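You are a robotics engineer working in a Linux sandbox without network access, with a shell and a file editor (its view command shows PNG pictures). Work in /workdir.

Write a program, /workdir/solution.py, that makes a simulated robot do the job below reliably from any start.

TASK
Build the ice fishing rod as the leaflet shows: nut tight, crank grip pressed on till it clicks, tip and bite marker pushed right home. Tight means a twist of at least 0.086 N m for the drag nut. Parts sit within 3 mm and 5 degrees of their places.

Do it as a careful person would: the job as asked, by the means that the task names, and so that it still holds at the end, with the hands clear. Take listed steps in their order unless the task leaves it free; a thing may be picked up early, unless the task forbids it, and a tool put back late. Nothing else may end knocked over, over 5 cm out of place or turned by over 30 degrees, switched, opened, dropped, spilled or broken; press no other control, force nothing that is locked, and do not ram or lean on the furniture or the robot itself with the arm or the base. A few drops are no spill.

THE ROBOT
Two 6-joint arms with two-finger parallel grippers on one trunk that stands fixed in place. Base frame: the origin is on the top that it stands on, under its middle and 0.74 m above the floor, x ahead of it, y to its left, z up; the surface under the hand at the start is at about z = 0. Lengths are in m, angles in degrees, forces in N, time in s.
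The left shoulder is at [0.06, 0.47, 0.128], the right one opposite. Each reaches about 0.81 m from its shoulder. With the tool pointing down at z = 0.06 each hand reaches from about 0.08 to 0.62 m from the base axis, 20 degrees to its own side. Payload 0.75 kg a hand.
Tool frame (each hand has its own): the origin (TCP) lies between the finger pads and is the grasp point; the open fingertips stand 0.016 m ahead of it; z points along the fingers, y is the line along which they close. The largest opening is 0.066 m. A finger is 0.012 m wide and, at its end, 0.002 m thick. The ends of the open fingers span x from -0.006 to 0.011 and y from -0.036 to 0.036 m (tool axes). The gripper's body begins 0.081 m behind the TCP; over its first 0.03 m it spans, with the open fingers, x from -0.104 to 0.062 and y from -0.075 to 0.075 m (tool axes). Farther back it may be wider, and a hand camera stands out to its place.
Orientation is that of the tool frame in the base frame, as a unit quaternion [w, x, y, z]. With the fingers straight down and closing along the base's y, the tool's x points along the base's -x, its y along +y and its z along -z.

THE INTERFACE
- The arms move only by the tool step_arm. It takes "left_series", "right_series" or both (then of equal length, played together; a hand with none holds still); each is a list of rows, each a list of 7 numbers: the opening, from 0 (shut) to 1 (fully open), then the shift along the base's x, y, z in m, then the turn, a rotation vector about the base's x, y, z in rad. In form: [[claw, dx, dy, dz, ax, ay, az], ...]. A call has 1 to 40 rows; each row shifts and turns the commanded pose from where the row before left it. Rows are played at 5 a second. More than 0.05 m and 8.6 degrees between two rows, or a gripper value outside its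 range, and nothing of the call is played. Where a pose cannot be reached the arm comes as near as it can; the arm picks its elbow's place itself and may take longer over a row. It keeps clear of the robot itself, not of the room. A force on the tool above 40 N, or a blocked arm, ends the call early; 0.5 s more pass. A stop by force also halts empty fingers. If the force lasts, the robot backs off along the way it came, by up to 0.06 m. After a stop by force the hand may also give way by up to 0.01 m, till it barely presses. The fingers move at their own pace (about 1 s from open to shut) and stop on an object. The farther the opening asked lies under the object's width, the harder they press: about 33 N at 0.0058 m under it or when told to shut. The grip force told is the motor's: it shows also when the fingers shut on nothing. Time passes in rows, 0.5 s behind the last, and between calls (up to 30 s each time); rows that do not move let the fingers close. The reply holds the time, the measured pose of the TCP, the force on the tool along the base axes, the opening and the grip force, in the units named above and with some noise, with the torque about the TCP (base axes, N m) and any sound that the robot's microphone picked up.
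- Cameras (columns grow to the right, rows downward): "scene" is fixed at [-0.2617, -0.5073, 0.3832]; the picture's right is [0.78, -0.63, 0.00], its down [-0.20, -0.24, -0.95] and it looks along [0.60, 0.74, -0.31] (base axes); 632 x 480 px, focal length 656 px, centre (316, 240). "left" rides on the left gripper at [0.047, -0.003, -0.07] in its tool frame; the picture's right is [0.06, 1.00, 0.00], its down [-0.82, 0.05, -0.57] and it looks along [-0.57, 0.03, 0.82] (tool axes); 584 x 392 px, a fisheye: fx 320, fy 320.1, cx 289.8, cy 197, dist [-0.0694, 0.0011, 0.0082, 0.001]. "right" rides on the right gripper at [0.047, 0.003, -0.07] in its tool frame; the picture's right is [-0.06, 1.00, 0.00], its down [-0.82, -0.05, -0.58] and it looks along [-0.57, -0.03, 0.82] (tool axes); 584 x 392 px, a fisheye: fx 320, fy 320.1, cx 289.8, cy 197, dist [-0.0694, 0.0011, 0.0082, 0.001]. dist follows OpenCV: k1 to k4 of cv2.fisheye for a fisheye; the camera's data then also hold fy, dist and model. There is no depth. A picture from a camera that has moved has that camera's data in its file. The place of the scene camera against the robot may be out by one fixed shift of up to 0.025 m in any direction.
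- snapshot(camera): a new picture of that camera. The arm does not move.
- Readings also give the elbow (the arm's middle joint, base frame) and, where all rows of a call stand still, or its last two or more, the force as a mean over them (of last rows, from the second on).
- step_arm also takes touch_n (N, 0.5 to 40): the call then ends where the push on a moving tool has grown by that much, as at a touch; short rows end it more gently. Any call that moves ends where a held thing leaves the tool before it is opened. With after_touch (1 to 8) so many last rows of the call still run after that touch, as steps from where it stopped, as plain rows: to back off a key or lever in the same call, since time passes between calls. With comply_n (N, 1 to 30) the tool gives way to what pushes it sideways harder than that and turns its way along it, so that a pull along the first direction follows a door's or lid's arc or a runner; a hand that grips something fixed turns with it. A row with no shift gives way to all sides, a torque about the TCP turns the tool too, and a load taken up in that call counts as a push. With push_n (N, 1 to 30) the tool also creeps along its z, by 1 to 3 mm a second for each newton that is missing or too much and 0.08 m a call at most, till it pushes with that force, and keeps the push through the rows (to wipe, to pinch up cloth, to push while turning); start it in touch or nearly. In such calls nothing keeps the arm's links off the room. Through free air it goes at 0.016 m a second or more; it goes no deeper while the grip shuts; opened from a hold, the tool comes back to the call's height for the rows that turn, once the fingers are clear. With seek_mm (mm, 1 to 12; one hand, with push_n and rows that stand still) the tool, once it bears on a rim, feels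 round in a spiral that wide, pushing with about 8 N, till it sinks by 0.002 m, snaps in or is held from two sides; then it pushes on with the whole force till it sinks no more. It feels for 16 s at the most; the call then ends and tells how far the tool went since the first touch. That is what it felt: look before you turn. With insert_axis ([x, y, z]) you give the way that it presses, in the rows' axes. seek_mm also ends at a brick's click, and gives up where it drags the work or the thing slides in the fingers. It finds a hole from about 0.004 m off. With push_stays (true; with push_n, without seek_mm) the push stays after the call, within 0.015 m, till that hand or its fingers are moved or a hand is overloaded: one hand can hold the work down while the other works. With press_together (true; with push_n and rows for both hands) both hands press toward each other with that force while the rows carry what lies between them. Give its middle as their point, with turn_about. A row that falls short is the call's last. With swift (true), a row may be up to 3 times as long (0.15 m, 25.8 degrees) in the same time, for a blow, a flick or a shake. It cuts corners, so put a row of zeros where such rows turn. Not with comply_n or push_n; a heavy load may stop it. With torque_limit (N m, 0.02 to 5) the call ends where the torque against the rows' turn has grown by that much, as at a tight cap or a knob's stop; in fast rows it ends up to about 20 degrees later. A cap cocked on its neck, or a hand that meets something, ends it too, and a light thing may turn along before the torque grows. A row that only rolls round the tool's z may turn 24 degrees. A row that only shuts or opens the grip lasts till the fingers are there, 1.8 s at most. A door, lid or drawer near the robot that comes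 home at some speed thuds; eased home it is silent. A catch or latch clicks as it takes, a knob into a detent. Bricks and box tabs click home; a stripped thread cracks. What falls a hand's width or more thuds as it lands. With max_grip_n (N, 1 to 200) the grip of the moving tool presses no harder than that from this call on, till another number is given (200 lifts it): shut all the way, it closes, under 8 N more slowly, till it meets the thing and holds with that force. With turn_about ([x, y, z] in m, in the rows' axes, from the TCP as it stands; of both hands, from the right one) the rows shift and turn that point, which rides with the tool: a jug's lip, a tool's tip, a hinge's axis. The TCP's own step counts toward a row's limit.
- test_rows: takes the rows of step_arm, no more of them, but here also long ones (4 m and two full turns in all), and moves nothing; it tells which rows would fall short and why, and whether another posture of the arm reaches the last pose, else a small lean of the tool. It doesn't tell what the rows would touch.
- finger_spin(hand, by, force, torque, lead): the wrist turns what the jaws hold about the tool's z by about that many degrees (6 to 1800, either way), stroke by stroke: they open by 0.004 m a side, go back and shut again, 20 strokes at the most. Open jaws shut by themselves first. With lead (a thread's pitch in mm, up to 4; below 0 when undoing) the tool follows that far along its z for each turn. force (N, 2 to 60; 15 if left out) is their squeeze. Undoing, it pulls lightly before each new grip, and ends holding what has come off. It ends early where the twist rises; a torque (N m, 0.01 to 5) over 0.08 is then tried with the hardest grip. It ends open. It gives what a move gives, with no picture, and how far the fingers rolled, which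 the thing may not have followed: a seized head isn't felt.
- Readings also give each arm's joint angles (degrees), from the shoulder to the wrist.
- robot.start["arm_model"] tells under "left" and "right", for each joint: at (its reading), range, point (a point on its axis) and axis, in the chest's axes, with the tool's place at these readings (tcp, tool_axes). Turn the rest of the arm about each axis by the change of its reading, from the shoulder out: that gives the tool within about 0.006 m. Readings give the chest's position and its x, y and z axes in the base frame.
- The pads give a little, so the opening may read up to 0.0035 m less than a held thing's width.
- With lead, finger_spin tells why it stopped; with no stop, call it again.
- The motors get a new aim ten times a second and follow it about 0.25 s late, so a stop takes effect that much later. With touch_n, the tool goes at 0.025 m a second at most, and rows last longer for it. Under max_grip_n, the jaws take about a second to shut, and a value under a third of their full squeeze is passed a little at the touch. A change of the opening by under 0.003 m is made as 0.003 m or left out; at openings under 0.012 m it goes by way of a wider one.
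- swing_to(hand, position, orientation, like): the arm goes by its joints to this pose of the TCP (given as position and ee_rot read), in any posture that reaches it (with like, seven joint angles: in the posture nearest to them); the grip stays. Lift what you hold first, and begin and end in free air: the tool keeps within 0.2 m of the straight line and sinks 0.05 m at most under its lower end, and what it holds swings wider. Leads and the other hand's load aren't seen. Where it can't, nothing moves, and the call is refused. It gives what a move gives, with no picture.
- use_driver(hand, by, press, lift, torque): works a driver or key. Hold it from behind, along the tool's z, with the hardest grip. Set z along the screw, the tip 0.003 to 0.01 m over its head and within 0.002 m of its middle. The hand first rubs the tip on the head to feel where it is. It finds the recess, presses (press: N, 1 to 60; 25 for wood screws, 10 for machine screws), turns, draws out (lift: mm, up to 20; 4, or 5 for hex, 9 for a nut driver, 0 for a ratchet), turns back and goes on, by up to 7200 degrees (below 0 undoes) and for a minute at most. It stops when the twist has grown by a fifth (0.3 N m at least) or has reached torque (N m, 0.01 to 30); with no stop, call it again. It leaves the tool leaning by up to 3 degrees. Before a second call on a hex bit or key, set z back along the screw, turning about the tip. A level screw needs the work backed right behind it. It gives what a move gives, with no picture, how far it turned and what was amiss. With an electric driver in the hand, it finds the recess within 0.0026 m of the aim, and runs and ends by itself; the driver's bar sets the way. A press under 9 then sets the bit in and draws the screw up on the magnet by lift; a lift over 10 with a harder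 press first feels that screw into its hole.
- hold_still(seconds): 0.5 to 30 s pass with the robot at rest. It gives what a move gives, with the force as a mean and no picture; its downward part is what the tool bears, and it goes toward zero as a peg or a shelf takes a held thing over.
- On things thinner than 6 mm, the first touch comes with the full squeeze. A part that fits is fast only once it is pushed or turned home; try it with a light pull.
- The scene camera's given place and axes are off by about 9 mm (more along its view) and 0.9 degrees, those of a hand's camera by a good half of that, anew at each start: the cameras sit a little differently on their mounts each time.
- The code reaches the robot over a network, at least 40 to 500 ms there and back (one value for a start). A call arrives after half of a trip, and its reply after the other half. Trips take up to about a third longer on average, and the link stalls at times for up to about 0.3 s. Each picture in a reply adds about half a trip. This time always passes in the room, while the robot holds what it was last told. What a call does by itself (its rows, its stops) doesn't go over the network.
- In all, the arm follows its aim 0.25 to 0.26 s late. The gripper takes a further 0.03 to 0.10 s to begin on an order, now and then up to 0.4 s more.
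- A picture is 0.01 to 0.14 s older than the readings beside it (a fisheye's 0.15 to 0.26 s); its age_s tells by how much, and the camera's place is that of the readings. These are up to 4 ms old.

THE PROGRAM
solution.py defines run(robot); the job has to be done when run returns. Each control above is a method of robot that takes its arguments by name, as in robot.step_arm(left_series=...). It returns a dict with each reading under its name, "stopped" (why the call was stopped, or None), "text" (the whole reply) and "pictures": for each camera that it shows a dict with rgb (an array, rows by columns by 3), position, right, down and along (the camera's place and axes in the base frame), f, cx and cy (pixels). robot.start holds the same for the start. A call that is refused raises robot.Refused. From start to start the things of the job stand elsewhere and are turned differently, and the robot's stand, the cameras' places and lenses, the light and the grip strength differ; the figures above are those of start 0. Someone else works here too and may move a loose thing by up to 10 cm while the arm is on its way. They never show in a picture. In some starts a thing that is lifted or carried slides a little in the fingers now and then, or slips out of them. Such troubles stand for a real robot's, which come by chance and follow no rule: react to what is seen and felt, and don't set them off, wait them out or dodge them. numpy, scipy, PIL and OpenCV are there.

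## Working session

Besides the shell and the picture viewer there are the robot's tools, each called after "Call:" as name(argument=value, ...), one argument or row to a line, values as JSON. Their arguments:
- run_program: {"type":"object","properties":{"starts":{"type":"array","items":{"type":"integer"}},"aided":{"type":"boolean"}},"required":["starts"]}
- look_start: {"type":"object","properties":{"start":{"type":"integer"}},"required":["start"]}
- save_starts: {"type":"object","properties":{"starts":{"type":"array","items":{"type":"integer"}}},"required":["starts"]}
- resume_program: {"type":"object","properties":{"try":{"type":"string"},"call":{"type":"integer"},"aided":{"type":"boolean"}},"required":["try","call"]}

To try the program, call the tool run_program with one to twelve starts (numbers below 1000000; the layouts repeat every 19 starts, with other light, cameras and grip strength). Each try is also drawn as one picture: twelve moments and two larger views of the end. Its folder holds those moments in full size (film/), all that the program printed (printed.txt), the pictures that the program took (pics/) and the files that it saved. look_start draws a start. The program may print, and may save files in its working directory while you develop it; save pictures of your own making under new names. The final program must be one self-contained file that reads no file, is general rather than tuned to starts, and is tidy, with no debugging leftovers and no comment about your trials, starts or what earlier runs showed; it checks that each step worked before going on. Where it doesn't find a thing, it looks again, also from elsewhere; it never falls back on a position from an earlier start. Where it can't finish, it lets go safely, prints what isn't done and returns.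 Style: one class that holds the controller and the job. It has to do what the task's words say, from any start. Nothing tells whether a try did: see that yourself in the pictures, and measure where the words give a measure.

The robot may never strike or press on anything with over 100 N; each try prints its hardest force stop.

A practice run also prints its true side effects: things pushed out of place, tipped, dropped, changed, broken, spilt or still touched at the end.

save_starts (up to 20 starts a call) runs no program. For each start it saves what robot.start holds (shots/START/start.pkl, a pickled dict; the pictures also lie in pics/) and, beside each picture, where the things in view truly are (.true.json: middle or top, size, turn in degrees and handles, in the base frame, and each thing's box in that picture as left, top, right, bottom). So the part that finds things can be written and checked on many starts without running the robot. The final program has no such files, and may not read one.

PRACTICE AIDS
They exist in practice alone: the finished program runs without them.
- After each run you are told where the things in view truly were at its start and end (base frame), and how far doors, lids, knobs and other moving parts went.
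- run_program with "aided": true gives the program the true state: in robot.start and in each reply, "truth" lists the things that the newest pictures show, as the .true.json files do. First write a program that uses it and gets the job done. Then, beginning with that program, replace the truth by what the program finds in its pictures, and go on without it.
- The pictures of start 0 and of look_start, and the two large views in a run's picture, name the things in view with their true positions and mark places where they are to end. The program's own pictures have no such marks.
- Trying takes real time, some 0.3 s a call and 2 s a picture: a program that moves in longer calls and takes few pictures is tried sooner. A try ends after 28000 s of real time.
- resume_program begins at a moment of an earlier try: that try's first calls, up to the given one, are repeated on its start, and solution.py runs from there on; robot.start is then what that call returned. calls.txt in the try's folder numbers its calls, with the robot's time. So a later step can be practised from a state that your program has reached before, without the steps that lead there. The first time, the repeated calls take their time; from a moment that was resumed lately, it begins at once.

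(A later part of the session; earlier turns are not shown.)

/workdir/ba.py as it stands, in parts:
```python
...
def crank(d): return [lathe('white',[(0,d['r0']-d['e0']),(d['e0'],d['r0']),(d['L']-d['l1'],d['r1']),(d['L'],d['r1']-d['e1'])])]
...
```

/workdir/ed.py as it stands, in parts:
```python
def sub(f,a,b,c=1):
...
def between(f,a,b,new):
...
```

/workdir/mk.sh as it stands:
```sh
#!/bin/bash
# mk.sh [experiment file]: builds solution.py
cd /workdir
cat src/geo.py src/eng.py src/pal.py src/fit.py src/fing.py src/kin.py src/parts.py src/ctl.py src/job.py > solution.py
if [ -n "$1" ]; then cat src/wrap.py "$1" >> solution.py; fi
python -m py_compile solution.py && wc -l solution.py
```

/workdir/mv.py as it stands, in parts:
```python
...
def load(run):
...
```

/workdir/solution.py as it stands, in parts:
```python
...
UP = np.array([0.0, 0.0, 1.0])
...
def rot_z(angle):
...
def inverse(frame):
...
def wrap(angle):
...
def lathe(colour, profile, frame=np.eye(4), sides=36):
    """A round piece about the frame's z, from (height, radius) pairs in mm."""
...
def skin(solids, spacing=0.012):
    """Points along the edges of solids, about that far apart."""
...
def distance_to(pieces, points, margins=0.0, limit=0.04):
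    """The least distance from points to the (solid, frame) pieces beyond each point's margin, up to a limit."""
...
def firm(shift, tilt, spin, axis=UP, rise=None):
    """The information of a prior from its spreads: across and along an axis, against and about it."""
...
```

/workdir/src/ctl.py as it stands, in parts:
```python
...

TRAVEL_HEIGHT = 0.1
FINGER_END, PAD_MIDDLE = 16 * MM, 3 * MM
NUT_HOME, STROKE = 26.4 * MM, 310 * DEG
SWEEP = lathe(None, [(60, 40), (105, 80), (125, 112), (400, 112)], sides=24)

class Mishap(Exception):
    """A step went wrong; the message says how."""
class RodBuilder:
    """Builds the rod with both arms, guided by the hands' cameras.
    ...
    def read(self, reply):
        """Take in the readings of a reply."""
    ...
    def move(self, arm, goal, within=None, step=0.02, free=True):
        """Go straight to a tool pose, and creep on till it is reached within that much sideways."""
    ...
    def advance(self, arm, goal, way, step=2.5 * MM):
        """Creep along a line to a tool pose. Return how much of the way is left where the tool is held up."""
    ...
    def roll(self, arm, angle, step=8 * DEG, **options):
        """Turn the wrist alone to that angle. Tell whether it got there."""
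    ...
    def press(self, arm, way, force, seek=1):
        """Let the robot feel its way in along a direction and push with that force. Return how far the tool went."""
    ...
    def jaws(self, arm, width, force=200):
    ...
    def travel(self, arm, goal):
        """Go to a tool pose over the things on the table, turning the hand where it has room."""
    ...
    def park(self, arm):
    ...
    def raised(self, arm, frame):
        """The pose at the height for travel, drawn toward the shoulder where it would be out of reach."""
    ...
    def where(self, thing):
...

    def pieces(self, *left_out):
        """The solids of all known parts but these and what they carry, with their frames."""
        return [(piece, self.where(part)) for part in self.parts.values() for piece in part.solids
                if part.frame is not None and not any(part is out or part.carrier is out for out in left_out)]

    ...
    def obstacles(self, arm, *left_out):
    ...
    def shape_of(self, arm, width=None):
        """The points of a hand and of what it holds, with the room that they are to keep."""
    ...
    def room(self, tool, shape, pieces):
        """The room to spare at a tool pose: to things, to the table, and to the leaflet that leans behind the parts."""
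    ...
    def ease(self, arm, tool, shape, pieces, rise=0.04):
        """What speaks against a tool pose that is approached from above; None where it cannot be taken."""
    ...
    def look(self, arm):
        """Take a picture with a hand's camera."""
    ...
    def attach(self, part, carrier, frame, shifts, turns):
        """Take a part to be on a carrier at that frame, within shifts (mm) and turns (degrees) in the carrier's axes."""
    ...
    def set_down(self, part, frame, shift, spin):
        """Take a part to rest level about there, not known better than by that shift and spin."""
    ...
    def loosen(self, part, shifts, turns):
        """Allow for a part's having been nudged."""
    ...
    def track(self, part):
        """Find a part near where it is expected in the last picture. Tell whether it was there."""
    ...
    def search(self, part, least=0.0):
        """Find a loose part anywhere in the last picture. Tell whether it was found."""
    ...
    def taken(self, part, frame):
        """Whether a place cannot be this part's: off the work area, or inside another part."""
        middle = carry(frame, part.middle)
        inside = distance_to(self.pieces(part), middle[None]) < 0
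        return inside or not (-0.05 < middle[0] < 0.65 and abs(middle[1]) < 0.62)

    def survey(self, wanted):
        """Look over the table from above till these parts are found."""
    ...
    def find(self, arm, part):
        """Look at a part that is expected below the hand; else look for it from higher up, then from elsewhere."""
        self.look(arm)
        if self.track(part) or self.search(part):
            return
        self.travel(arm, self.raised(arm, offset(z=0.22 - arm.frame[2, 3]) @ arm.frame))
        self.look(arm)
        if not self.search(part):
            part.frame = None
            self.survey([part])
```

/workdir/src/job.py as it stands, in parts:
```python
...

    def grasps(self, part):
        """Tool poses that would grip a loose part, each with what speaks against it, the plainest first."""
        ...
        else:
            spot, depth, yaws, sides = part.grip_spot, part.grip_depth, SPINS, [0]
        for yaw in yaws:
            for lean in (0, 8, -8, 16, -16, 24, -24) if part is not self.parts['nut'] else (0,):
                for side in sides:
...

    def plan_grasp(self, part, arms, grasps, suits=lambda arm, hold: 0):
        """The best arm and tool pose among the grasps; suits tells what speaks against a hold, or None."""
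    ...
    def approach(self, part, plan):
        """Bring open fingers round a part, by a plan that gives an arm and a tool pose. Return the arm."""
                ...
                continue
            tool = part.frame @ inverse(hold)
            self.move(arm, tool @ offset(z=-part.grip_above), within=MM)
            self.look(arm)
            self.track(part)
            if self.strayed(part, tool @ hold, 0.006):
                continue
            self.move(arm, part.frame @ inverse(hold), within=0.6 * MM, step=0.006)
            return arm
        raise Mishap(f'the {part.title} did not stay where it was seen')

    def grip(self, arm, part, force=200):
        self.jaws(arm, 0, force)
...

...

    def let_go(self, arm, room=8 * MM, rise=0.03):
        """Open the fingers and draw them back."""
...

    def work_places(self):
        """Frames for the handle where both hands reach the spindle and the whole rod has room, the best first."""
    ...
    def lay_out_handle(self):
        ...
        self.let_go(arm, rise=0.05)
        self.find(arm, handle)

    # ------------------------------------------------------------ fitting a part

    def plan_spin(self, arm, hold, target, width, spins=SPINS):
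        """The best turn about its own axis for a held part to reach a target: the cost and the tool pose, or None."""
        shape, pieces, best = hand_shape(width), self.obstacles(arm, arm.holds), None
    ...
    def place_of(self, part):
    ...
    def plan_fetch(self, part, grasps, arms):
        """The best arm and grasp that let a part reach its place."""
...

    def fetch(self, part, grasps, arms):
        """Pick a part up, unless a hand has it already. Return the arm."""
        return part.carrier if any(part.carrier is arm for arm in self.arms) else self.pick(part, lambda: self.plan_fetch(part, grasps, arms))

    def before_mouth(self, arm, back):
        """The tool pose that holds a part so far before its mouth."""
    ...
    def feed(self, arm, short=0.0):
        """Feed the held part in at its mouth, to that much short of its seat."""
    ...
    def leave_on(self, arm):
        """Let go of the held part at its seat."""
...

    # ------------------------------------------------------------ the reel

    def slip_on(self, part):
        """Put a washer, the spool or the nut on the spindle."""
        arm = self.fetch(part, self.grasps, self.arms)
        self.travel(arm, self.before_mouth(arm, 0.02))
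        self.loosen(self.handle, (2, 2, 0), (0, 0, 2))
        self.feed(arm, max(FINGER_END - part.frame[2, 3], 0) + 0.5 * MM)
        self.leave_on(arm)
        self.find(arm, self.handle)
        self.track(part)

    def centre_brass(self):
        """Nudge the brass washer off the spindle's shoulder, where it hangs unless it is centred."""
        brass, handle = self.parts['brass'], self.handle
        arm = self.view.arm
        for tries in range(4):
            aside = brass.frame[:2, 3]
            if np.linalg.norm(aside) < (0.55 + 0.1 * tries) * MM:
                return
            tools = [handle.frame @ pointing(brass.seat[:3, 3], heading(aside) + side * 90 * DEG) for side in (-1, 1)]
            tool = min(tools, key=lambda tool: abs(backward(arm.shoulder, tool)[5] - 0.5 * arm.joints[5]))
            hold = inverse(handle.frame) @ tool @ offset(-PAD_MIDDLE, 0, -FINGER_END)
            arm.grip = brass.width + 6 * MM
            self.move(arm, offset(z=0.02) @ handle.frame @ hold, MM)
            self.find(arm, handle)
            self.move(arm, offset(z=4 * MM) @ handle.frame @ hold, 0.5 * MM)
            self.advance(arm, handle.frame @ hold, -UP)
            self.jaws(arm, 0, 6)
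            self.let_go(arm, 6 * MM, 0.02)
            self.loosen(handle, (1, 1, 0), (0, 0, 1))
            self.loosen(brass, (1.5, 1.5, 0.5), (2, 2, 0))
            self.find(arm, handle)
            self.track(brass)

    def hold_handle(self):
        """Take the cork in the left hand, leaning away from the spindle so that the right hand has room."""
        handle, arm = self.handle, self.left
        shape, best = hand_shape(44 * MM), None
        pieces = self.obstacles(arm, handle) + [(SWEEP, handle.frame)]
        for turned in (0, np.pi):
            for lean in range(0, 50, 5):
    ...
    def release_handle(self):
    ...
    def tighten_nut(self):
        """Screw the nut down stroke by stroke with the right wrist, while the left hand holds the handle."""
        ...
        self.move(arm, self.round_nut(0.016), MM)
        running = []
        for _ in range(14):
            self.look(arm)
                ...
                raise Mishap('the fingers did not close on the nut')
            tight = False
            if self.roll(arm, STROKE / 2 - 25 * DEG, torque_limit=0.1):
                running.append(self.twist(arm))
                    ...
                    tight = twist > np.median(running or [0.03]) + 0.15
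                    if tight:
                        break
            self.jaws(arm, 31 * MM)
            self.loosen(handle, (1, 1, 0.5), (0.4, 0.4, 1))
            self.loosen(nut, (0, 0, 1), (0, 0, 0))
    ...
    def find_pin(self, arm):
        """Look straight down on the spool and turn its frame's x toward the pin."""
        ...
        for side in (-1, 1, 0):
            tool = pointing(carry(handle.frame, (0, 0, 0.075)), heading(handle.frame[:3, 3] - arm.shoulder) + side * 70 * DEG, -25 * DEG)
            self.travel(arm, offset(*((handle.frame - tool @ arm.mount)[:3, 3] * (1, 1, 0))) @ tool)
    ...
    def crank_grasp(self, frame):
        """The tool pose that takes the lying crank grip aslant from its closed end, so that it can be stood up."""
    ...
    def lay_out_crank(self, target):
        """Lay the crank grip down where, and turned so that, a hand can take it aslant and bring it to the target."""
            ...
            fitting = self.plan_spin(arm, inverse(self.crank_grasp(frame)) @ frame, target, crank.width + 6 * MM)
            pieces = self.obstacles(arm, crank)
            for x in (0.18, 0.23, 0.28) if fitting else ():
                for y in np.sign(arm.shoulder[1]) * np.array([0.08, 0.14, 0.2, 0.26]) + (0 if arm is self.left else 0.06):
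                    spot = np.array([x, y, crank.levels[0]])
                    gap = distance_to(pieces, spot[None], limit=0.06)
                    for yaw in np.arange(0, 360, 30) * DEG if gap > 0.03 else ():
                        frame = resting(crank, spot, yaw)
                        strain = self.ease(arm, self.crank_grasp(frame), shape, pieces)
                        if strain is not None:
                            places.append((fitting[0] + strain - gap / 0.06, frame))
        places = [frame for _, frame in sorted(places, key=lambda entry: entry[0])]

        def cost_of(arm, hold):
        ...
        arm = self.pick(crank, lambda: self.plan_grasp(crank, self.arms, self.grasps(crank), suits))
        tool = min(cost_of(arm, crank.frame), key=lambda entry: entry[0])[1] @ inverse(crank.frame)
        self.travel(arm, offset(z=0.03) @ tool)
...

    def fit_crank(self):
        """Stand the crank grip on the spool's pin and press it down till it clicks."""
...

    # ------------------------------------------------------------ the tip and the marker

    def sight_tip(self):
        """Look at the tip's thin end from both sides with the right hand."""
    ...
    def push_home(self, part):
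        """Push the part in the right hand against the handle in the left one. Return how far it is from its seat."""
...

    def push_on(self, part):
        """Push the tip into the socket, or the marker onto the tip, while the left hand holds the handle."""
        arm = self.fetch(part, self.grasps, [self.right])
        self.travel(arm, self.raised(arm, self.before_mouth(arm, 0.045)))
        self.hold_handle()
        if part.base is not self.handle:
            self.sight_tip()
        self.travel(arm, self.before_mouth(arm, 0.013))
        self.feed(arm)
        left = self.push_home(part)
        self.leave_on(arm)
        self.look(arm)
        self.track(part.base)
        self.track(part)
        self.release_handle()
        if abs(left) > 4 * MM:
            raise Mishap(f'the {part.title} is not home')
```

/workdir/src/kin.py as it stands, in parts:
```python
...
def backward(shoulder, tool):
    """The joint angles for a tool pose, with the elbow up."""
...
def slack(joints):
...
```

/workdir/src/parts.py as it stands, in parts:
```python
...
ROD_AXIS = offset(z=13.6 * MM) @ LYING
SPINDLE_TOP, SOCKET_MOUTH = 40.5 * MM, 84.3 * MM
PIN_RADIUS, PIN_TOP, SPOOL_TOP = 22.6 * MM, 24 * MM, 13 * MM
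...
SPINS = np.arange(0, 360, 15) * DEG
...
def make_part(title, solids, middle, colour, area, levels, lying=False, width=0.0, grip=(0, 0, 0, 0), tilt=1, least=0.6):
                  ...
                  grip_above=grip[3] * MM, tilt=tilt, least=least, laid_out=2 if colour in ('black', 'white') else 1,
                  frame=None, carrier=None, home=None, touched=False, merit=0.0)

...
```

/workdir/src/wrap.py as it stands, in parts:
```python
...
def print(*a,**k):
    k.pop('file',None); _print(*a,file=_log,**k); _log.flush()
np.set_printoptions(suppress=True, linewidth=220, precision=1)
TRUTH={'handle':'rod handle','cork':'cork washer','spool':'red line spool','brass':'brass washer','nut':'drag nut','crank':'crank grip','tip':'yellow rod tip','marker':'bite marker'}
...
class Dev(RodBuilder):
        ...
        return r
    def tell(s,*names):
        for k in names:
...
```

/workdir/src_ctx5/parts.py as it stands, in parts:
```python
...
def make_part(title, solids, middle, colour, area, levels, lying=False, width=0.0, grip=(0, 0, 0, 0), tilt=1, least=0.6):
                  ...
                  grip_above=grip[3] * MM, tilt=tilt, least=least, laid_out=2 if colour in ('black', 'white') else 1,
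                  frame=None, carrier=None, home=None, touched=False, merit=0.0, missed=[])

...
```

View /tmp/b.png

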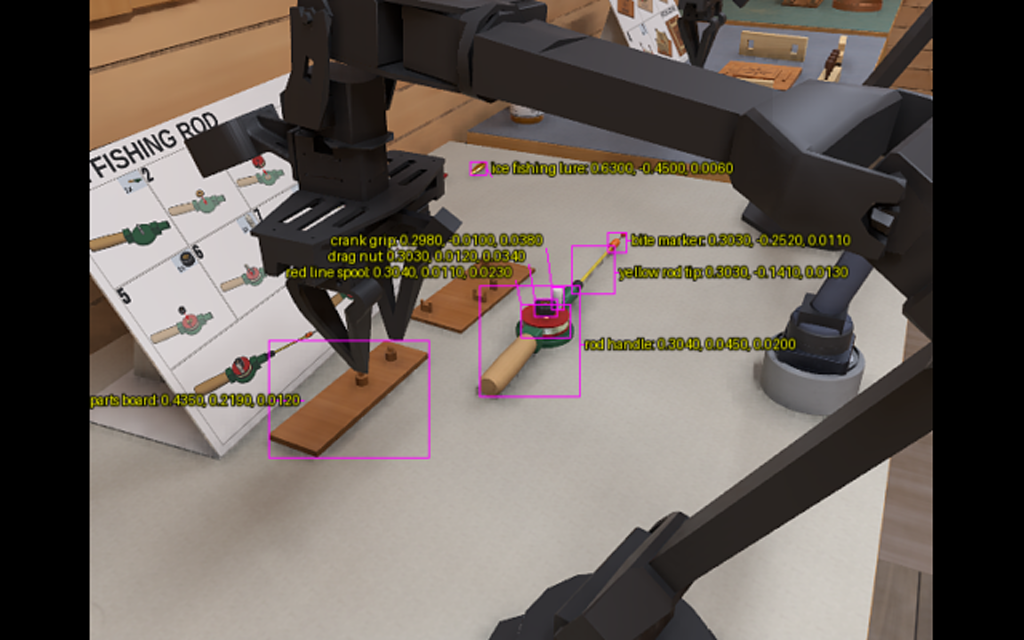

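View /tmp/a.png

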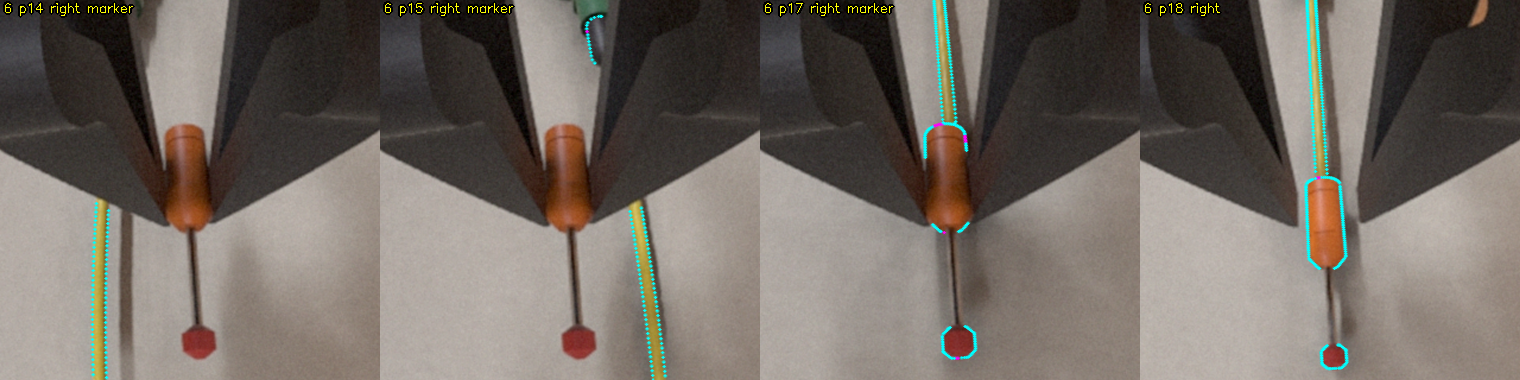

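```bash
cd /workdir && python - <<'E'
import pickle,glob
for f in sorted(glob.glob('runs/027_start6/p*.pkl')):
    s=pickle.load(open(f,'rb')); t=s['truth']
    print(s['n'],[(k[:6],t[k]['centre'],t[k]['foot_top_z'],t[k]['tilt'],t[k]['yaw']) for k in ('yellow rod tip','bite marker') if k in t])
E
cat > exp/e15.py <<'E'
def job(s):
    m,tip=s.parts['marker'],s.parts['tip']; arm=s.right
    def side(tag):
        f=s.where(m)
        arm.grip=OPENING
        t=pointing(carry(f,(0,0,0.01)),np.pi,40*DEG)@offset(0.012,0,-0.04)
        print(slack(backward(arm.shoulder,t))/DEG,s.room(t,hand_shape(OPENING),s.obstacles(arm)))
        s.travel(arm,t); s.look(arm); s.loosen(m,(1,1,1),(3,3,0)); s.loosen(tip,(0.3,0.3,0.3),(1,1,1)); s.track(tip); s.track(m); s.tell('marker','tip')
    side('a')
    f=s.where(m); t=pointing(carry(f,(0,0,0.017)),heading(f[:3,2]))@offset(-0.003,0,-0.012); arm.grip=0.025
    s.travel(arm,offset(z=0.02)@t); s.move(arm,t,0.7*MM); s.jaws(arm,0); s.move(arm,offset(z=0.004)@arm.frame@offset(0,0,0.012)@pose(rot_y(-6*DEG))@offset(0,0,-0.012)); s.look(arm); s.tell('marker','tip')
    s.jaws(arm,0.025); s.move(arm,offset(z=0.02)@arm.frame); s.look(arm); s.tell('marker','tip')
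    side('b')
def run(robot): guarded(Dev.resume(robot,'027_start6','marker'),job)
E
./mk.sh exp/e15.py
```

```text
1 [('yellow', [0.447, -0.056, 0.02], [0.012, 0.028], 9, -94.0), ('bite m', [0.404, -0.042, 0.02], [0.015, 0.026], 0, -94.0)]
2 [('yellow', [0.447, -0.056, 0.02], [0.012, 0.028], 9, -94.0), ('bite m', [0.404, -0.042, 0.02], [0.015, 0.026], 0, -94.0)]
3 [('yellow', [0.447, -0.056, 0.02], [0.012, 0.028], 9, -94.0), ('bite m', [0.404, -0.042, 0.02], [0.015, 0.026], 0, -94.0)]
4 [('yellow', [0.448, -0.055, 0.05], [0.042, 0.058], 10, -94.0), ('bite m', [0.403, -0.042, 0.02], [0.014, 0.026], 0, -94.0)]
5 [('yellow', [0.307, -0.22, 0.092], [0.082, 0.102], 24, -90.0), ('bite m', [0.403, -0.042, 0.02], [0.014, 0.026], 0, -94.0)]
6 [('yellow', [0.31, -0.186, 0.014], [0.004, 0.024], 25, -90.0), ('bite m', [0.403, -0.042, 0.02], [0.014, 0.026], 0, -94.0)]
7 [('yellow', [0.31, -0.173, 0.014], [0.005, 0.024], 25, -90.0), ('bite m', [0.403, -0.042, 0.02], [0.014, 0.026], 0, -94.0)]
8 [('yellow', [0.307, -0.14, 0.013], [0.002, 0.023], 24, -90.0), ('bite m', [0.403, -0.042, 0.02], [0.014, 0.026], 0, -94.0)]
9 [('yellow', [0.307, -0.14, 0.013], [0.003, 0.023], 23, -90.0), ('bite m', [0.403, -0.042, 0.02], [0.014, 0.026], 0, -94.0)]
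10 [('yellow', [0.307, -0.14, 0.013], [0.003, 0.023], 23, -90.0), ('bite m', [0.403, -0.042, 0.02], [0.014, 0.026], 0, -94.0)]
11 [('yellow', [0.307, -0.14, 0.013], [0.003, 0.023], 23, -90.0), ('bite m', [0.403, -0.042, 0.02], [0.014, 0.026], 0, -94.0)]
12 [('yellow', [0.307, -0.14, 0.013], [0.003, 0.023], 23, -90.0), ('bite m', [0.404, -0.042, 0.051], [0.045, 0.056], 1, -94.0)]
13 [('yellow', [0.307, -0.14, 0.013], [0.003, 0.023], 23, -90.0), ('bite m', [0.301, -0.319, 0.096], [0.088, 0.104], 17, -90.0)]
14 [('yellow', [0.305, -0.141, 0.014], [0.004, 0.024], 23, -90.0), ('bite m', [0.332, -0.205, 0.04], [0.033, 0.047], 18, -90.0)]
15 [('yellow', [0.305, -0.141, 0.014], [0.004, 0.024], 23, -90.0), ('bite m', [0.28, -0.199, 0.048], [0.041, 0.055], 18, -91.0)]
16 [('yellow', [0.305, -0.141, 0.013], [0.003, 0.023], 23, -90.0), ('bite m', [0.303, -0.284, 0.017], [0.01, 0.024], 19, -91.0)]
17 [('yellow', [0.305, -0.141, 0.013], [0.003, 0.023], 23, -90.0), ('bite m', [0.303, -0.273, 0.015], [0.007, 0.022], 19, -90.0)]
18 [('yellow', [0.303, -0.141, 0.013], [0.003, 0.023], 16, -90.0), ('bite m', [0.303, -0.252, 0.011], [0.003, 0.02], 20, -90.0)]
1632 solution.py
```

Call:
resume_program(
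  try="027_start6",
  call=570,
  aided=true,
)

```text
start 6: the program ran to its end; ended at 834 s after 19 calls; force stops 0; side effects: none; picture: runs/028_start6/film.png
truly, at the start (base frame, m): rod handle middle [0.215, 0.297, 0.02], turned -87.0 degrees; cork washer middle [0.435, 0.204, 0.02], turned -92.0 degrees; red line spool middle [0.216, 0.033, 0.012], turned -156.0 degrees; brass washer middle [0.433, 0.149, 0.019], turned -92.0 degrees; yellow rod tip middle [0.447, -0.056, 0.02], turned -94.0 degrees; bite marker middle [0.404, -0.042, 0.02], turned -94.0 degrees; drag nut middle [0.309, 0.257, 0.007], turned 119.0 degrees; crank grip middle [0.373, 0.342, 0.006], turned 108.0 degrees; ice fishing lure middle [0.63, -0.45, 0.006], turned -88.0 degrees; ice fishing lure middle [0.67, -0.37, 0.006], turned -101.0 degrees; woolly hat middle [0.62, 0.598, 0.093], turned -75.0 degrees; parts board middle [0.435, 0.219, 0.012], turned -92.0 degrees; leaflet middle [0.598, 0.159, 0.133], turned -86.0 degrees; cloudberry jar middle [0.68, -0.77, 0.053], turned -127.0 degrees
truly, at the end (base frame, m): rod handle middle [0.307, 0.044, 0.02], turned -90.0 degrees; red line spool middle [0.308, 0.01, 0.023], turned -104.0 degrees; brass washer middle [0.308, 0.01, 0.026], turned 68.0 degrees; yellow rod tip middle [0.309, -0.142, 0.013], turned -89.0 degrees; bite marker middle [0.31, -0.254, 0.011], turned -90.0 degrees; drag nut middle [0.307, 0.011, 0.034], turned -3.0 degrees; crank grip middle [0.302, -0.011, 0.038], turned -101.0 degrees; tip rest middle [0.426, -0.04, 0.011], turned -94.0 degrees; parts board middle [0.435, 0.219, 0.012], turned -92.0 degrees; ice fishing lure middle [0.63, -0.45, 0.006], turned -88.0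 degrees; ice fishing lure middle [0.67, -0.37, 0.006], turned -101.0 degrees; woolly hat middle [0.62, 0.598, 0.093], turned -75.0 degrees
```

```bash
cd /workdir && cut -c1-220 runs/028_start6/log.txt; python sh2.py 028_start6 marker 1 4 -h 130 -s 700 -c 2
```

```text
28.52860287747687 0.018039643255170046
  [5] p1 track tip FAIL 0.98/0.22 s0 err [-1.  -3.9  0.4] yaw 0.0 on handle [52.9 -0.  13.8] axis [57.3 -0.  -0.5] TRUE z [0.003, 0.023] tilt 17
  [5] p1 track marker ok 0.95/0.91 s1 err [ 3.1 -4.  -1. ] yaw -0.7 on handle [ -0.    0.6 181.9] axis [ 1.7 -1.1 57.3]
    TRUE marker ([0.305, -0.252, 0.011], [0.004, 0.018], 'yaw', -90.0, 'tilt', 5)
    TRUE tip ([0.305, -0.141, 0.013], [0.003, 0.023], 'yaw', -90.0, 'tilt', 17)
  [9] jaws right 0 -> 9.9 force 32.5
    TRUE marker ([0.309, -0.253, 0.018], [0.011, 0.026], 'yaw', -91.0, 'tilt', 15)
    TRUE tip ([0.309, -0.142, 0.018], [0.008, 0.028], 'yaw', -90.0, 'tilt', 19)
  [13] jaws right 25 -> 25.0 force 0.0
    TRUE marker ([0.31, -0.254, 0.011], [0.003, 0.019], 'yaw', -90.0, 'tilt', 73)
    TRUE tip ([0.309, -0.142, 0.013], [0.004, 0.023], 'yaw', -89.0, 'tilt', 13)
27.85505081005366 0.01617487990441925
  [19] p4 track tip FAIL 0.98/0.22 s0 err [-2.3 -3.2  0.3] yaw -0.0 on handle [52.9 -0.1 14.2] axis [57.3  0.1 -1. ] TRUE z [0.004, 0.023] tilt 13
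  [19] p4 track marker ok 0.93/0.92 s3 err [ 1.9 -3.  -1.2] yaw -1.6 on handle [ -0.2   1.3 182.4] axis [ 2.1 -3.  57.2]
    TRUE marker ([0.31, -0.254, 0.011], [0.003, 0.019], 'yaw', -90.0, 'tilt', 73)
    TRUE tip ([0.309, -0.142, 0.013], [0.004, 0.023], 'yaw', -89.0, 'tilt', 13)
calls 19 pictures 4 t 833.9 cpu 1
```

View /tmp/a.png

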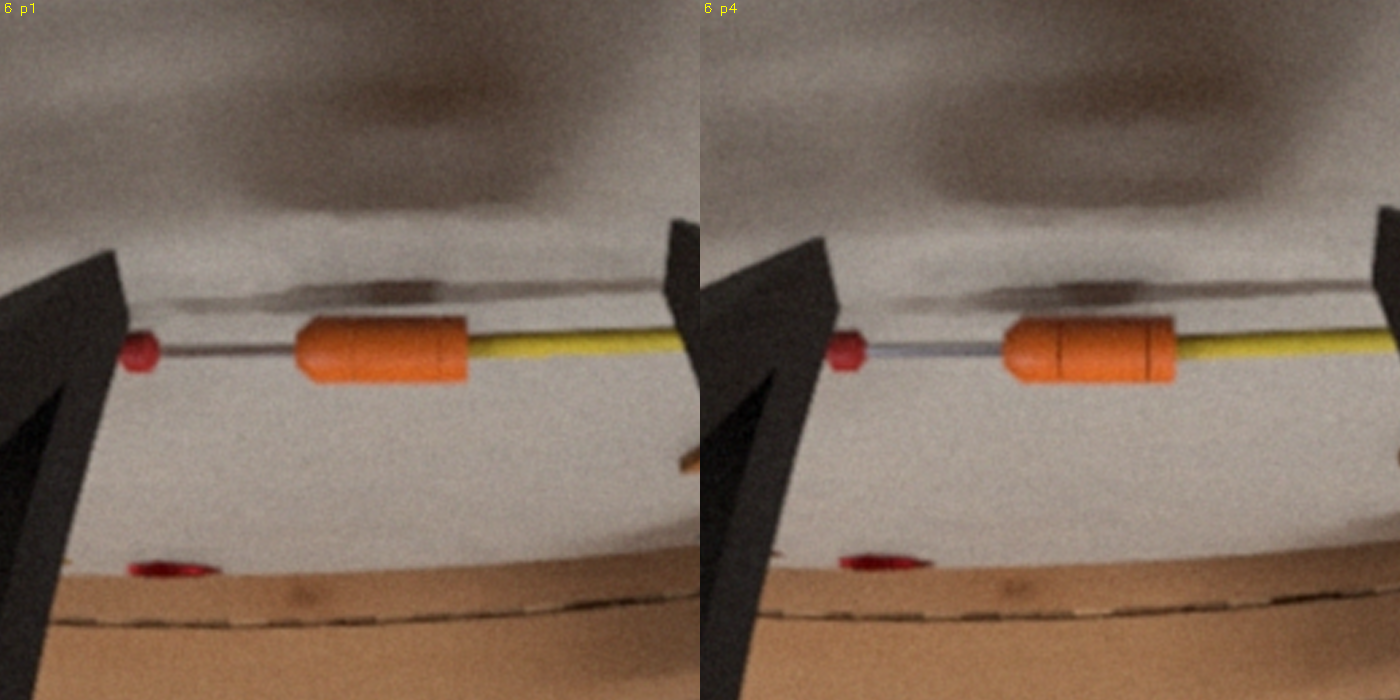

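```bash
cd /workdir && python - <<'E'
from ed import *
J='src/job.py'; C='src/ctl.py'; P='src/parts.py'
sub(P,"touched=False, merit=0.0)","touched=False, merit=0.0, missed=[])")
sub(P,"SPINDLE_TOP, SOCKET_MOUTH = 40.5 * MM, 84.3 * MM","SHOULDER, SPINDLE_TOP, SOCKET_MOUTH = 25.5 * MM, 40.5 * MM, 84.3 * MM")
sub(C,'''        """Whether a place cannot be this part's: off the work area, or inside another part."""
        middle = carry(frame, part.middle)
        inside = distance_to(self.pieces(part), middle[None]) < 0
        return inside or not''','''        """Whether a place cannot be this part's: off the work area, inside another part, or twice found empty."""
        middle = carry(frame, part.middle)
        inside = distance_to(self.pieces(part), middle[None]) < 0
        empty = sum(np.linalg.norm(middle - spot) < 0.015 for spot in part.missed) > 1
        return inside or empty or not''')
sub(C,'''        if self.track(part) or self.search(part):
            return
''','''        if self.track(part) or self.search(part):
            return
        part.missed.append(carry(part.frame, part.middle))
''')
sub(C,'''        if not self.search(part):
            part.frame = None
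            self.survey([part])''','''        if not self.search(part):
            part.frame = None
            self.survey([part])
        part.missed = [spot for spot in part.missed if part is not self.handle]''')
sub(C,"if part.frame is not None and not any(part is out","if self.known(part) and not any(part is out")
sub(C,"    def pieces(self","""    def known(self, thing):
        return thing is None or thing.frame is not None and self.known(thing.carrier)

    def pieces(self""")
# ---- job
sub(J,"""            spot, depth, yaws, sides = part.grip_spot, part.grip_depth, SPINS, [0]
""","""            spot, depth, yaws, sides = part.grip_spot, part.grip_depth, SPINS, [0]
            depth = FINGER_END - spot[2] if self.lies_flat(part) else depth
""")
sub(J,"    def grasps(self",'''    def lies_flat(self, part):
        """Whether a part is a washer that is off its peg."""
        return len(part.levels) == 3 and carry(part.frame, part.middle)[2] < part.levels[:2].mean()

    def grasps(self''')
sub(J,"""            self.move(arm, part.frame @ inverse(hold), within=0.6 * MM, step=0.006)
""","""            tool = part.frame @ inverse(hold)
            if self.lies_flat(part):
                self.move(arm, offset(z=2 * MM) @ tool, within=0.6 * MM)
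                self.advance(arm, offset(z=-2 * MM) @ tool, -UP, 1.5 * MM)
            else:
                self.move(arm, tool, within=0.6 * MM, step=0.006)
""")
between(J,"    def grip(self","    def let_go(",'''    def has(self, arm, part):
        """Whether the shut fingers stand as far apart as that part would keep them."""
        return abs(arm.width - part.width + 2 * MM) < 4 * MM

    def grip(self, arm, part):
        self.jaws(arm, 0)
        part.touched, part.missed = True, []
        if not self.has(arm, part):
            raise Mishap(f'the fingers did not close on the {part.title}')
        arm.holds, part.hitches = part, 0
        self.attach(part, arm, self.where(part), (1, 0.4, 1), (1.5, 3, 2))
        part.frame[1, 3] -= carry(part.frame, part.grip_spot)[1]

    def pick(self, part, plan):
        """Pick a loose part up, unless a hand has it already, and see how it lies in the hand. Return the arm."""
        if part.carrier is not None:
            return part.carrier
        arm = self.approach(part, plan)
        self.grip(arm, part)
        self.move(arm, offset(z=0.03) @ arm.frame, step=0.008)
        if not self.has(arm, part):
            raise Mishap(f'the {part.title} has slipped out')
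        self.look(arm)
        self.track(part)
        return arm

    def put_down(self, arm, place):
        """Lay the held part down at that frame."""
        part, tool = arm.holds, place @ inverse(arm.holds.frame)
        tool = offset(z=max(-carry(tool, (0, 0, FINGER_END))[2], 0)) @ tool
        self.travel(arm, offset(z=0.03) @ tool)
        self.move(arm, offset(z=-0.7 * MM) @ tool, step=0.006, free=False)
        self.set_down(part, self.where(part), 4 * MM, 4 * DEG)
        self.let_go(arm, rise=0.05)
        self.find(arm, part)

    def free_spots(self, arm, part):
        """Spots on the table within an arm's easy reach, each with the room round it."""
        pieces, side = self.obstacles(arm, part), np.sign(arm.shoulder[1])
        spots = [np.array([x, side * y + 0.03 * (1 - side), part.levels.min()])
                 for x in (0.13, 0.18, 0.23, 0.28) for y in (0.08, 0.14, 0.2, 0.26, 0.32)]
        return [(spot, gap) for spot in spots for gap in [distance_to(pieces, spot[None], limit=0.06)] if gap > 0.03]

    def put_aside(self, arm):
        """Lay the held part down wherever there is room for it."""
        part, options = arm.holds, []
        shape, pieces = self.shape_of(arm, arm.width + 8 * MM), self.obstacles(arm, part)
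        for spot, gap in self.free_spots(arm, part):
            for yaw in SPINS[::3]:
                place = resting(part, spot, yaw)
                tool = offset(z=2 * MM) @ place @ inverse(part.frame)
                strain = self.ease(arm, tool, shape, pieces)
                if strain is not None:
                    options.append((strain - gap / 0.02 + abs(wrap(yaw + 90 * DEG)) * 0.2, place))
        if not options:
            raise Mishap(f'there is no room to lay the {part.title} down')
        self.put_down(arm, min(options, key=lambda entry: entry[0])[1])

''')
between(J,"    def work_places(self","    # ------------------------------------------------------------ fitting a part",'''    def rate_place(self, frame, things, fixtures):
        """What speaks against a frame of the handle: both hands are to reach it, and the whole rod needs room."""
        (x, y), yaw = frame[:2, 3], yaw_of(self.handle, frame)
        reach = max(np.hypot(*((x, y) - arm.shoulder[:2])) for arm in self.arms)
        gap = min(distance_to(things, carry(frame, self.handle.skin[::3]), limit=0.025), distance_to(fixtures, carry(frame, LANE)))
        cost = np.hypot(x - 0.22, y) / 0.05 + max(reach - 0.53, 0) / 0.01 + abs(wrap(yaw + 90 * DEG)) / (25 * DEG) - gap / 0.006
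        return cost if gap > 0.008 else cost + 20

    def lay_out_handle(self, handle):
        """Put the handle where the rod can be built, unless it lies about as well already."""
        if handle.frame is None:
            self.survey([handle])
        fixtures = self.fixtures()
        things = self.pieces(handle) + fixtures
        places = [pose(rot_z(yaw * DEG), (x, y, 0)) for x in np.arange(0.15, 0.31, 0.015)
                  for y in np.arange(-0.06, 0.1, 0.015) for yaw in range(-110, -69, 10)]
        cost, place = min(((self.rate_place(frame, things, fixtures), frame) for frame in places), key=lambda entry: entry[0])
        if handle.carrier is None and self.rate_place(handle.frame, things, fixtures) < cost + (2.0 if handle.touched else 0.7):
            return
        shape = hand_shape(handle.width + 8 * MM)

        def suits(arm, hold):
            return self.ease(arm, place @ inverse(hold), shape, self.obstacles(arm, handle))

        self.put_down(self.pick(handle, lambda: self.plan_grasp(handle, self.arms, self.grasps(handle), suits)), place)

''')
sub(C,"SWEEP = lathe(","LANE = np.array([(x, y, 0.014) for x in np.arange(0.09, 0.34, 0.01) for y in (-0.012, 0.012)])\nSWEEP = lathe(")
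between(J,"    def fetch(self","    def before_mouth(",'''    def fetch(self, part, grasps, arms):
        return self.pick(part, lambda: self.plan_fetch(part, grasps, arms))

''')
between(J,"    def slip_on(self","    def hold_handle(",'''    def slip_on(self, part):
        """Put a washer, the spool or the nut on the spindle."""
        if not self.mounted(part):
            arm = self.fetch(part, self.grasps, self.arms)
            self.travel(arm, self.before_mouth(arm, 0.02))
            self.loosen(self.handle, (2, 2, 0), (0, 0, 2))
            self.feed(arm, max(FINGER_END - part.frame[2, 3], 0) + 0.5 * MM)
            self.leave_on(arm)
            self.find(arm, self.handle)
            if not self.track(part):
                raise Mishap(f'the {part.title} is not seen on the spindle')
        if part is not self.parts['nut']:
            self.settle(part)

    def settle(self, part):
        """Nudge a part off the spindle's shoulder, where it hangs unless it is centred."""
        handle, arm = self.handle, self.view.arm
        for tries in range(6):
            aside, height = part.frame[:2, 3], part.frame[2, 3]
            if height < part.seat[2, 3] + 4 * MM and (height < SHOULDER - 6 * MM or np.linalg.norm(aside) < (0.55 + 0.1 * tries) * MM):
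                return
            level = (0, 0, height if height > SHOULDER + 3 * MM else max(part.seat[2, 3], SHOULDER - 1.1 * MM))
            tools = [handle.frame @ pointing(level, heading(aside) + side * 90 * DEG) for side in (-1, 1)]
            tool = min(tools, key=lambda tool: abs(backward(arm.shoulder, tool)[5] - 0.5 * arm.joints[5]))
            hold = inverse(handle.frame) @ tool @ offset(-PAD_MIDDLE, 0, -FINGER_END)
            arm.grip = min(part.width + 6 * MM, OPENING)
            self.move(arm, offset(z=0.02) @ handle.frame @ hold, MM)
            self.find(arm, handle)
            self.move(arm, offset(z=4 * MM) @ handle.frame @ hold, 0.5 * MM)
            self.advance(arm, handle.frame @ hold, -UP)
            self.jaws(arm, 0, 6)
            self.let_go(arm, 6 * MM, 0.02)
            self.loosen(handle, (1, 1, 0), (0, 0, 1))
            self.find(arm, handle)
            if not self.sight_on_base(part):
                raise Mishap(f'the {part.title} is not seen on the spindle')
        raise Mishap(f'the {part.title} does not slide down the spindle')

''')
sub(J,"    # ------------------------------------------------------------ the reel",'''    def view_pose(self, arm, spot, side=0):
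        """A tool pose from which the camera looks straight down on a spot."""
        tool = pointing((0, 0, 0.075), heading(spot - arm.shoulder) + side * 70 * DEG, -25 * DEG)
        return offset(*((spot - (tool @ arm.mount)[:3, 3]) * (1, 1, 0))) @ tool

    def sight_on_base(self, part):
        """Look in the last picture for a part anywhere between its seat and its mouth. Tell whether it is there."""
        others, fits = self.pieces(part), []
        spread = np.linalg.inv(firm(1.5 * MM, 3 * DEG, 3 * DEG, self.place_of(part)[:3, 2], 3 * MM))
        spin = np.eye(3) if part.carrier is not part.base else rot_z(heading((inverse(part.seat) @ part.frame)[:3, 0]))
        for share in (0, 0.27, 0.54, 0.8):
            guess = self.place_of(part) @ pose(spin, (0, 0, share * part.depth))
            fits.append(fit_near(self.view, part, guess, spread, 12, others))
        found = max(fits, key=lambda found: found.score * (found.seen > 0.25))
        if found.score < 0.55 or found.seen < 0.25:
            return False
        self.attach(part, part.base, found.frame, np.abs(part.seat[:3, :3]) @ (1.5, 1.5, 3), (2, 2, 2))
        return self.track(part)

    def mounted(self, part):
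        """Whether a part that has left the hand is on its base; if not, it counts as loose again."""
        if not part.touched or any(part.carrier is arm for arm in self.arms):
            return False
        arm = self.right if part.base.lying or part.seat[0, 3] > 0.03 or self.left.parked else self.left
        arm.grip = OPENING
        for side in (1, -1):
            self.travel(arm, self.view_pose(arm, carry(self.place_of(part), part.middle), side))
            self.look(arm)
            if self.track(part.base) and self.sight_on_base(part):
                return True
        if part.carrier is not None:
            self.set_down(part, self.where(part), 0.03, 1.0)
        return False

    # ------------------------------------------------------------ the reel''')
between(J,"            tool = pointing(carry(handle.frame, (0, 0, 0.075))","            self.find(arm, handle)\n            if self.track(spool)","            self.travel(arm, self.view_pose(arm, handle.frame[:3, 3], side))\n")
between(J,"            pieces = self.obstacles(arm, crank)\n            for x in (0.18","        places = [frame for _, frame","""            pieces = self.obstacles(arm, crank)
            for spot, gap in self.free_spots(arm, crank) if fitting else ():
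                for yaw in SPINS[::2]:
                    frame = resting(crank, spot, yaw)
                    strain = self.ease(arm, self.crank_grasp(frame), shape, pieces)
                    if strain is not None:
                        places.append((fitting[0] + strain - gap / 0.06, frame))
""")
between(J,"        tool = min(cost_of(arm, crank.frame)","    def fit_crank(","""        options = list(cost_of(arm, crank.frame))
        if not options:
            raise Mishap('the crank grip cannot be laid out as it is held')
        self.put_down(arm, min(options, key=lambda entry: entry[0])[1])

""")
between(J,"    def fit_crank(","    # ------------------------------------------------------------ the tip and the marker",'''    def fit_crank(self, crank):
        """Stand the crank grip on the spool's pin and press it down till it clicks."""
        if self.mounted(crank):
            arm = self.view.arm
        else:
            if crank.carrier is None:
                self.find_pin(self.right)
            if crank.carrier is None or crank.frame[2, 2] > -0.35:
                self.lay_out_crank(self.place_of(crank))
            arm = self.fetch(crank, lambda part: [(0, self.crank_grasp(part.frame))], self.arms)
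            self.travel(arm, self.before_mouth(arm, 0.02))
            self.loosen(self.handle, (2, 2, 0), (0, 0, 2))
            self.clicked = False
            self.feed(arm)
            for force in (20, 28):
                if not self.clicked:
                    print('   press', force, self.press(arm, -UP, force) / MM, self.clicked)
            self.leave_on(arm)
            self.find(arm, self.handle)
            if not self.track(crank):
                raise Mishap('the crank grip is not seen on its pin')
        if not self.clicked:
            self.press_from_above(arm, crank)

    def press_from_above(self, arm, crank):
        """Press on the crank grip's top with shut fingers."""
        tools = [pointing(carry(self.where(crank), (0, 0, CRANK_LENGTH)), yaw) @ offset(-PAD_MIDDLE, 0, -FINGER_END) for yaw in SPINS]
        tool = min(tools, key=lambda tool: abs(backward(arm.shoulder, tool)[5]))
        self.travel(arm, offset(z=0.015) @ tool)
        self.jaws(arm, 0)
        self.move(arm, offset(z=2 * MM) @ tool, 0.6 * MM)
        self.press(arm, -UP, 28)
        self.move(arm, offset(z=0.02) @ arm.frame, free=False)
        if not self.clicked:
            raise Mishap('the crank grip has not clicked')

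''')
between(J,"    def push_on(self",None,'''    def push_on(self, part):
        """Push the tip into the socket, or the marker onto the tip, while the left hand holds the handle."""
        arm = self.right
        if self.mounted(part):
            self.hold_handle()
            self.regrip(arm, part)
        else:
            self.fetch(part, self.grasps, [arm])
            self.travel(arm, self.raised(arm, self.before_mouth(arm, 0.045)))
            self.hold_handle()
            if part.base is not self.handle:
                self.sight_tip()
            self.travel(arm, self.before_mouth(arm, 0.013))
            self.feed(arm)
        left = self.push_home(part)
        self.leave_on(arm)
        self.look(arm)
        seen = self.track(part.base) and self.track(part)
        self.release_handle()
        if not seen or abs(left) > 4 * MM or self.misfit(part) > 2 * MM:
            raise Mishap(f'the {part.title} is not home')

    def regrip(self, arm, part):
        """Take hold of the tip or the marker where it sits on the rod."""
        arm.grip = part.width + 14 * MM
        for height in (0.03, 0.012, 0):
            frame = self.where(part)
            tool = pointing(carry(frame, part.grip_spot), heading(frame[:3, 2])) @ offset(-part.grip_aside, 0, -part.grip_depth - height)
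            (self.travel if height > 0.02 else self.move)(arm, tool)
            self.move(arm, tool, 0.7 * MM)
            self.look(arm)
            self.track(part.base)
            self.track(part)
        self.grip(arm, part)

    # ------------------------------------------------------------ the job

    def misfit(self, part):
        """How far a mounted part stands out of its seat."""
        return (inverse(part.seat) @ part.frame)[2, 3]

    def fit_nut(self, nut):
        self.slip_on(nut)
        self.tighten_nut()

    def recover(self):
        """After a mishap, take note of what has left the fingers, free the handle and rise."""
        self.read(self.robot.hold_still(seconds=1.0))
        for arm in (self.right, self.left):
            part = arm.holds
            if part is not None and part.carrier is None:
                self.release_handle()
            elif part is not None and not self.has(arm, part):
                self.set_down(part, self.where(part), 0.03, 1.0)
                arm.holds = None
            if arm.holds is None and arm.grip < arm.width + MM:
                self.jaws(arm, arm.width + 10 * MM)
            self.move(arm, self.raised(arm, arm.frame), step=0.01, free=False)
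        for arm in self.arms:
            if arm.holds:
                arm.holds.hitches += 1
                if arm.holds.hitches > 1:
                    self.put_aside(arm)
        if self.handle.carrier is None and self.handle.frame is not None:
            arm = min(self.arms, key=lambda arm: (arm.holds is None, arm.parked))
            self.travel(arm, self.raised(arm, offset(z=0.04) @ self.view_pose(arm, self.handle.frame[:3, 3])))
            self.loosen(self.handle, (5, 5, 0), (0, 0, 5))
            self.find(arm, self.handle)

    def attempt(self, step, *arguments):
        """Try a step till it works. Tell whether it did."""
        for tries in range(ATTEMPTS):
            try:
                if tries:
                    self.recover()
                step(*arguments)
                return True
            except (Mishap, self.robot.Refused) as mishap:
                print('trouble:', mishap)
        return False

    def take_step(self, step, part):
        if part is not self.handle and not any(arm.holds for arm in self.arms):
            self.lay_out_handle(self.handle)
        step(part)

    def clear_hands(self):
        for arm in self.arms:
            if arm.holds:
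                self.put_aside(arm)
            self.park(arm)

    def build(self):
        """Take the leaflet's steps in their order, then clear the hands and tell what is left undone."""
        steps = {'handle': self.lay_out_handle, 'cork': self.slip_on, 'spool': self.slip_on, 'brass': self.slip_on,
                 'nut': self.fit_nut, 'crank': self.fit_crank, 'tip': self.push_on, 'marker': self.push_on}
        undone = list(steps)
        self.attempt(self.survey, list(self.parts.values()))
        while undone and self.attempt(self.take_step, steps[undone[0]], self.parts[undone[0]]):
            undone.pop(0)
        if undone:
            self.attempt(self.recover)
        self.attempt(self.clear_hands)
        print('Not done: ' + ', '.join(self.parts[name].title for name in undone) if undone else 'The rod is built.')


def run(robot):
    RodBuilder(robot).build()
''')
sub(C,"TRAVEL_HEIGHT = 0.1","TRAVEL_HEIGHT, ATTEMPTS = 0.1, 6")
sub(P,"merit=0.0, missed=[])","merit=0.0, missed=[], hitches=0)")
sub(J,'''            if tight:
                break
            self.roll(arm, -STROKE / 2)
''','''            if tight:
                break
            self.roll(arm, -STROKE / 2)
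''')
sub(J,'''        self.find(arm, handle)
        self.track(nut)

''','''        self.find(arm, handle)
        self.loosen(nut, (0, 0, 1), (0, 0, 0))
        if not (tight and self.track(nut) and nut.frame[2, 3] < NUT_HOME + 2.5 * MM):
            raise Mishap('the drag nut is not down and tight')

''')
sub(J,"        running = []\n","        running, tight = [], False\n")
sub(J,"            tight = False\n","")
sub('src/wrap.py',"    def tell(s","""    def take_step(s,step,part):
        super().take_step(step,part); s.tell(s.key(part)); s.checkpoint(s.key(part))
    def recover(s):
        s.checkpoint(f'r{s.robot.n}'); print(traceback.format_exc() if 0 else '',end=''); super().recover()
    def tell(s""")
sub('src/wrap.py',"k.pop('file',None); _print(*a,file=_log,**k); _log.flush()","k.pop('file',None); _print(*a,file=_log,**k); _log.flush()\n    if a and str(a[0]).startswith(('trouble','Not done','The rod')): _print(*[str(x)[:90] for x in a])")
E
cat > exp/all.py <<'E'
def run(robot): guarded(Dev(Spy(robot)),lambda s:s.build())
E
./mk.sh exp/all.py && python -m pyflakes solution.py 2>/dev/null | head
```

```text
1807 solution.py
```

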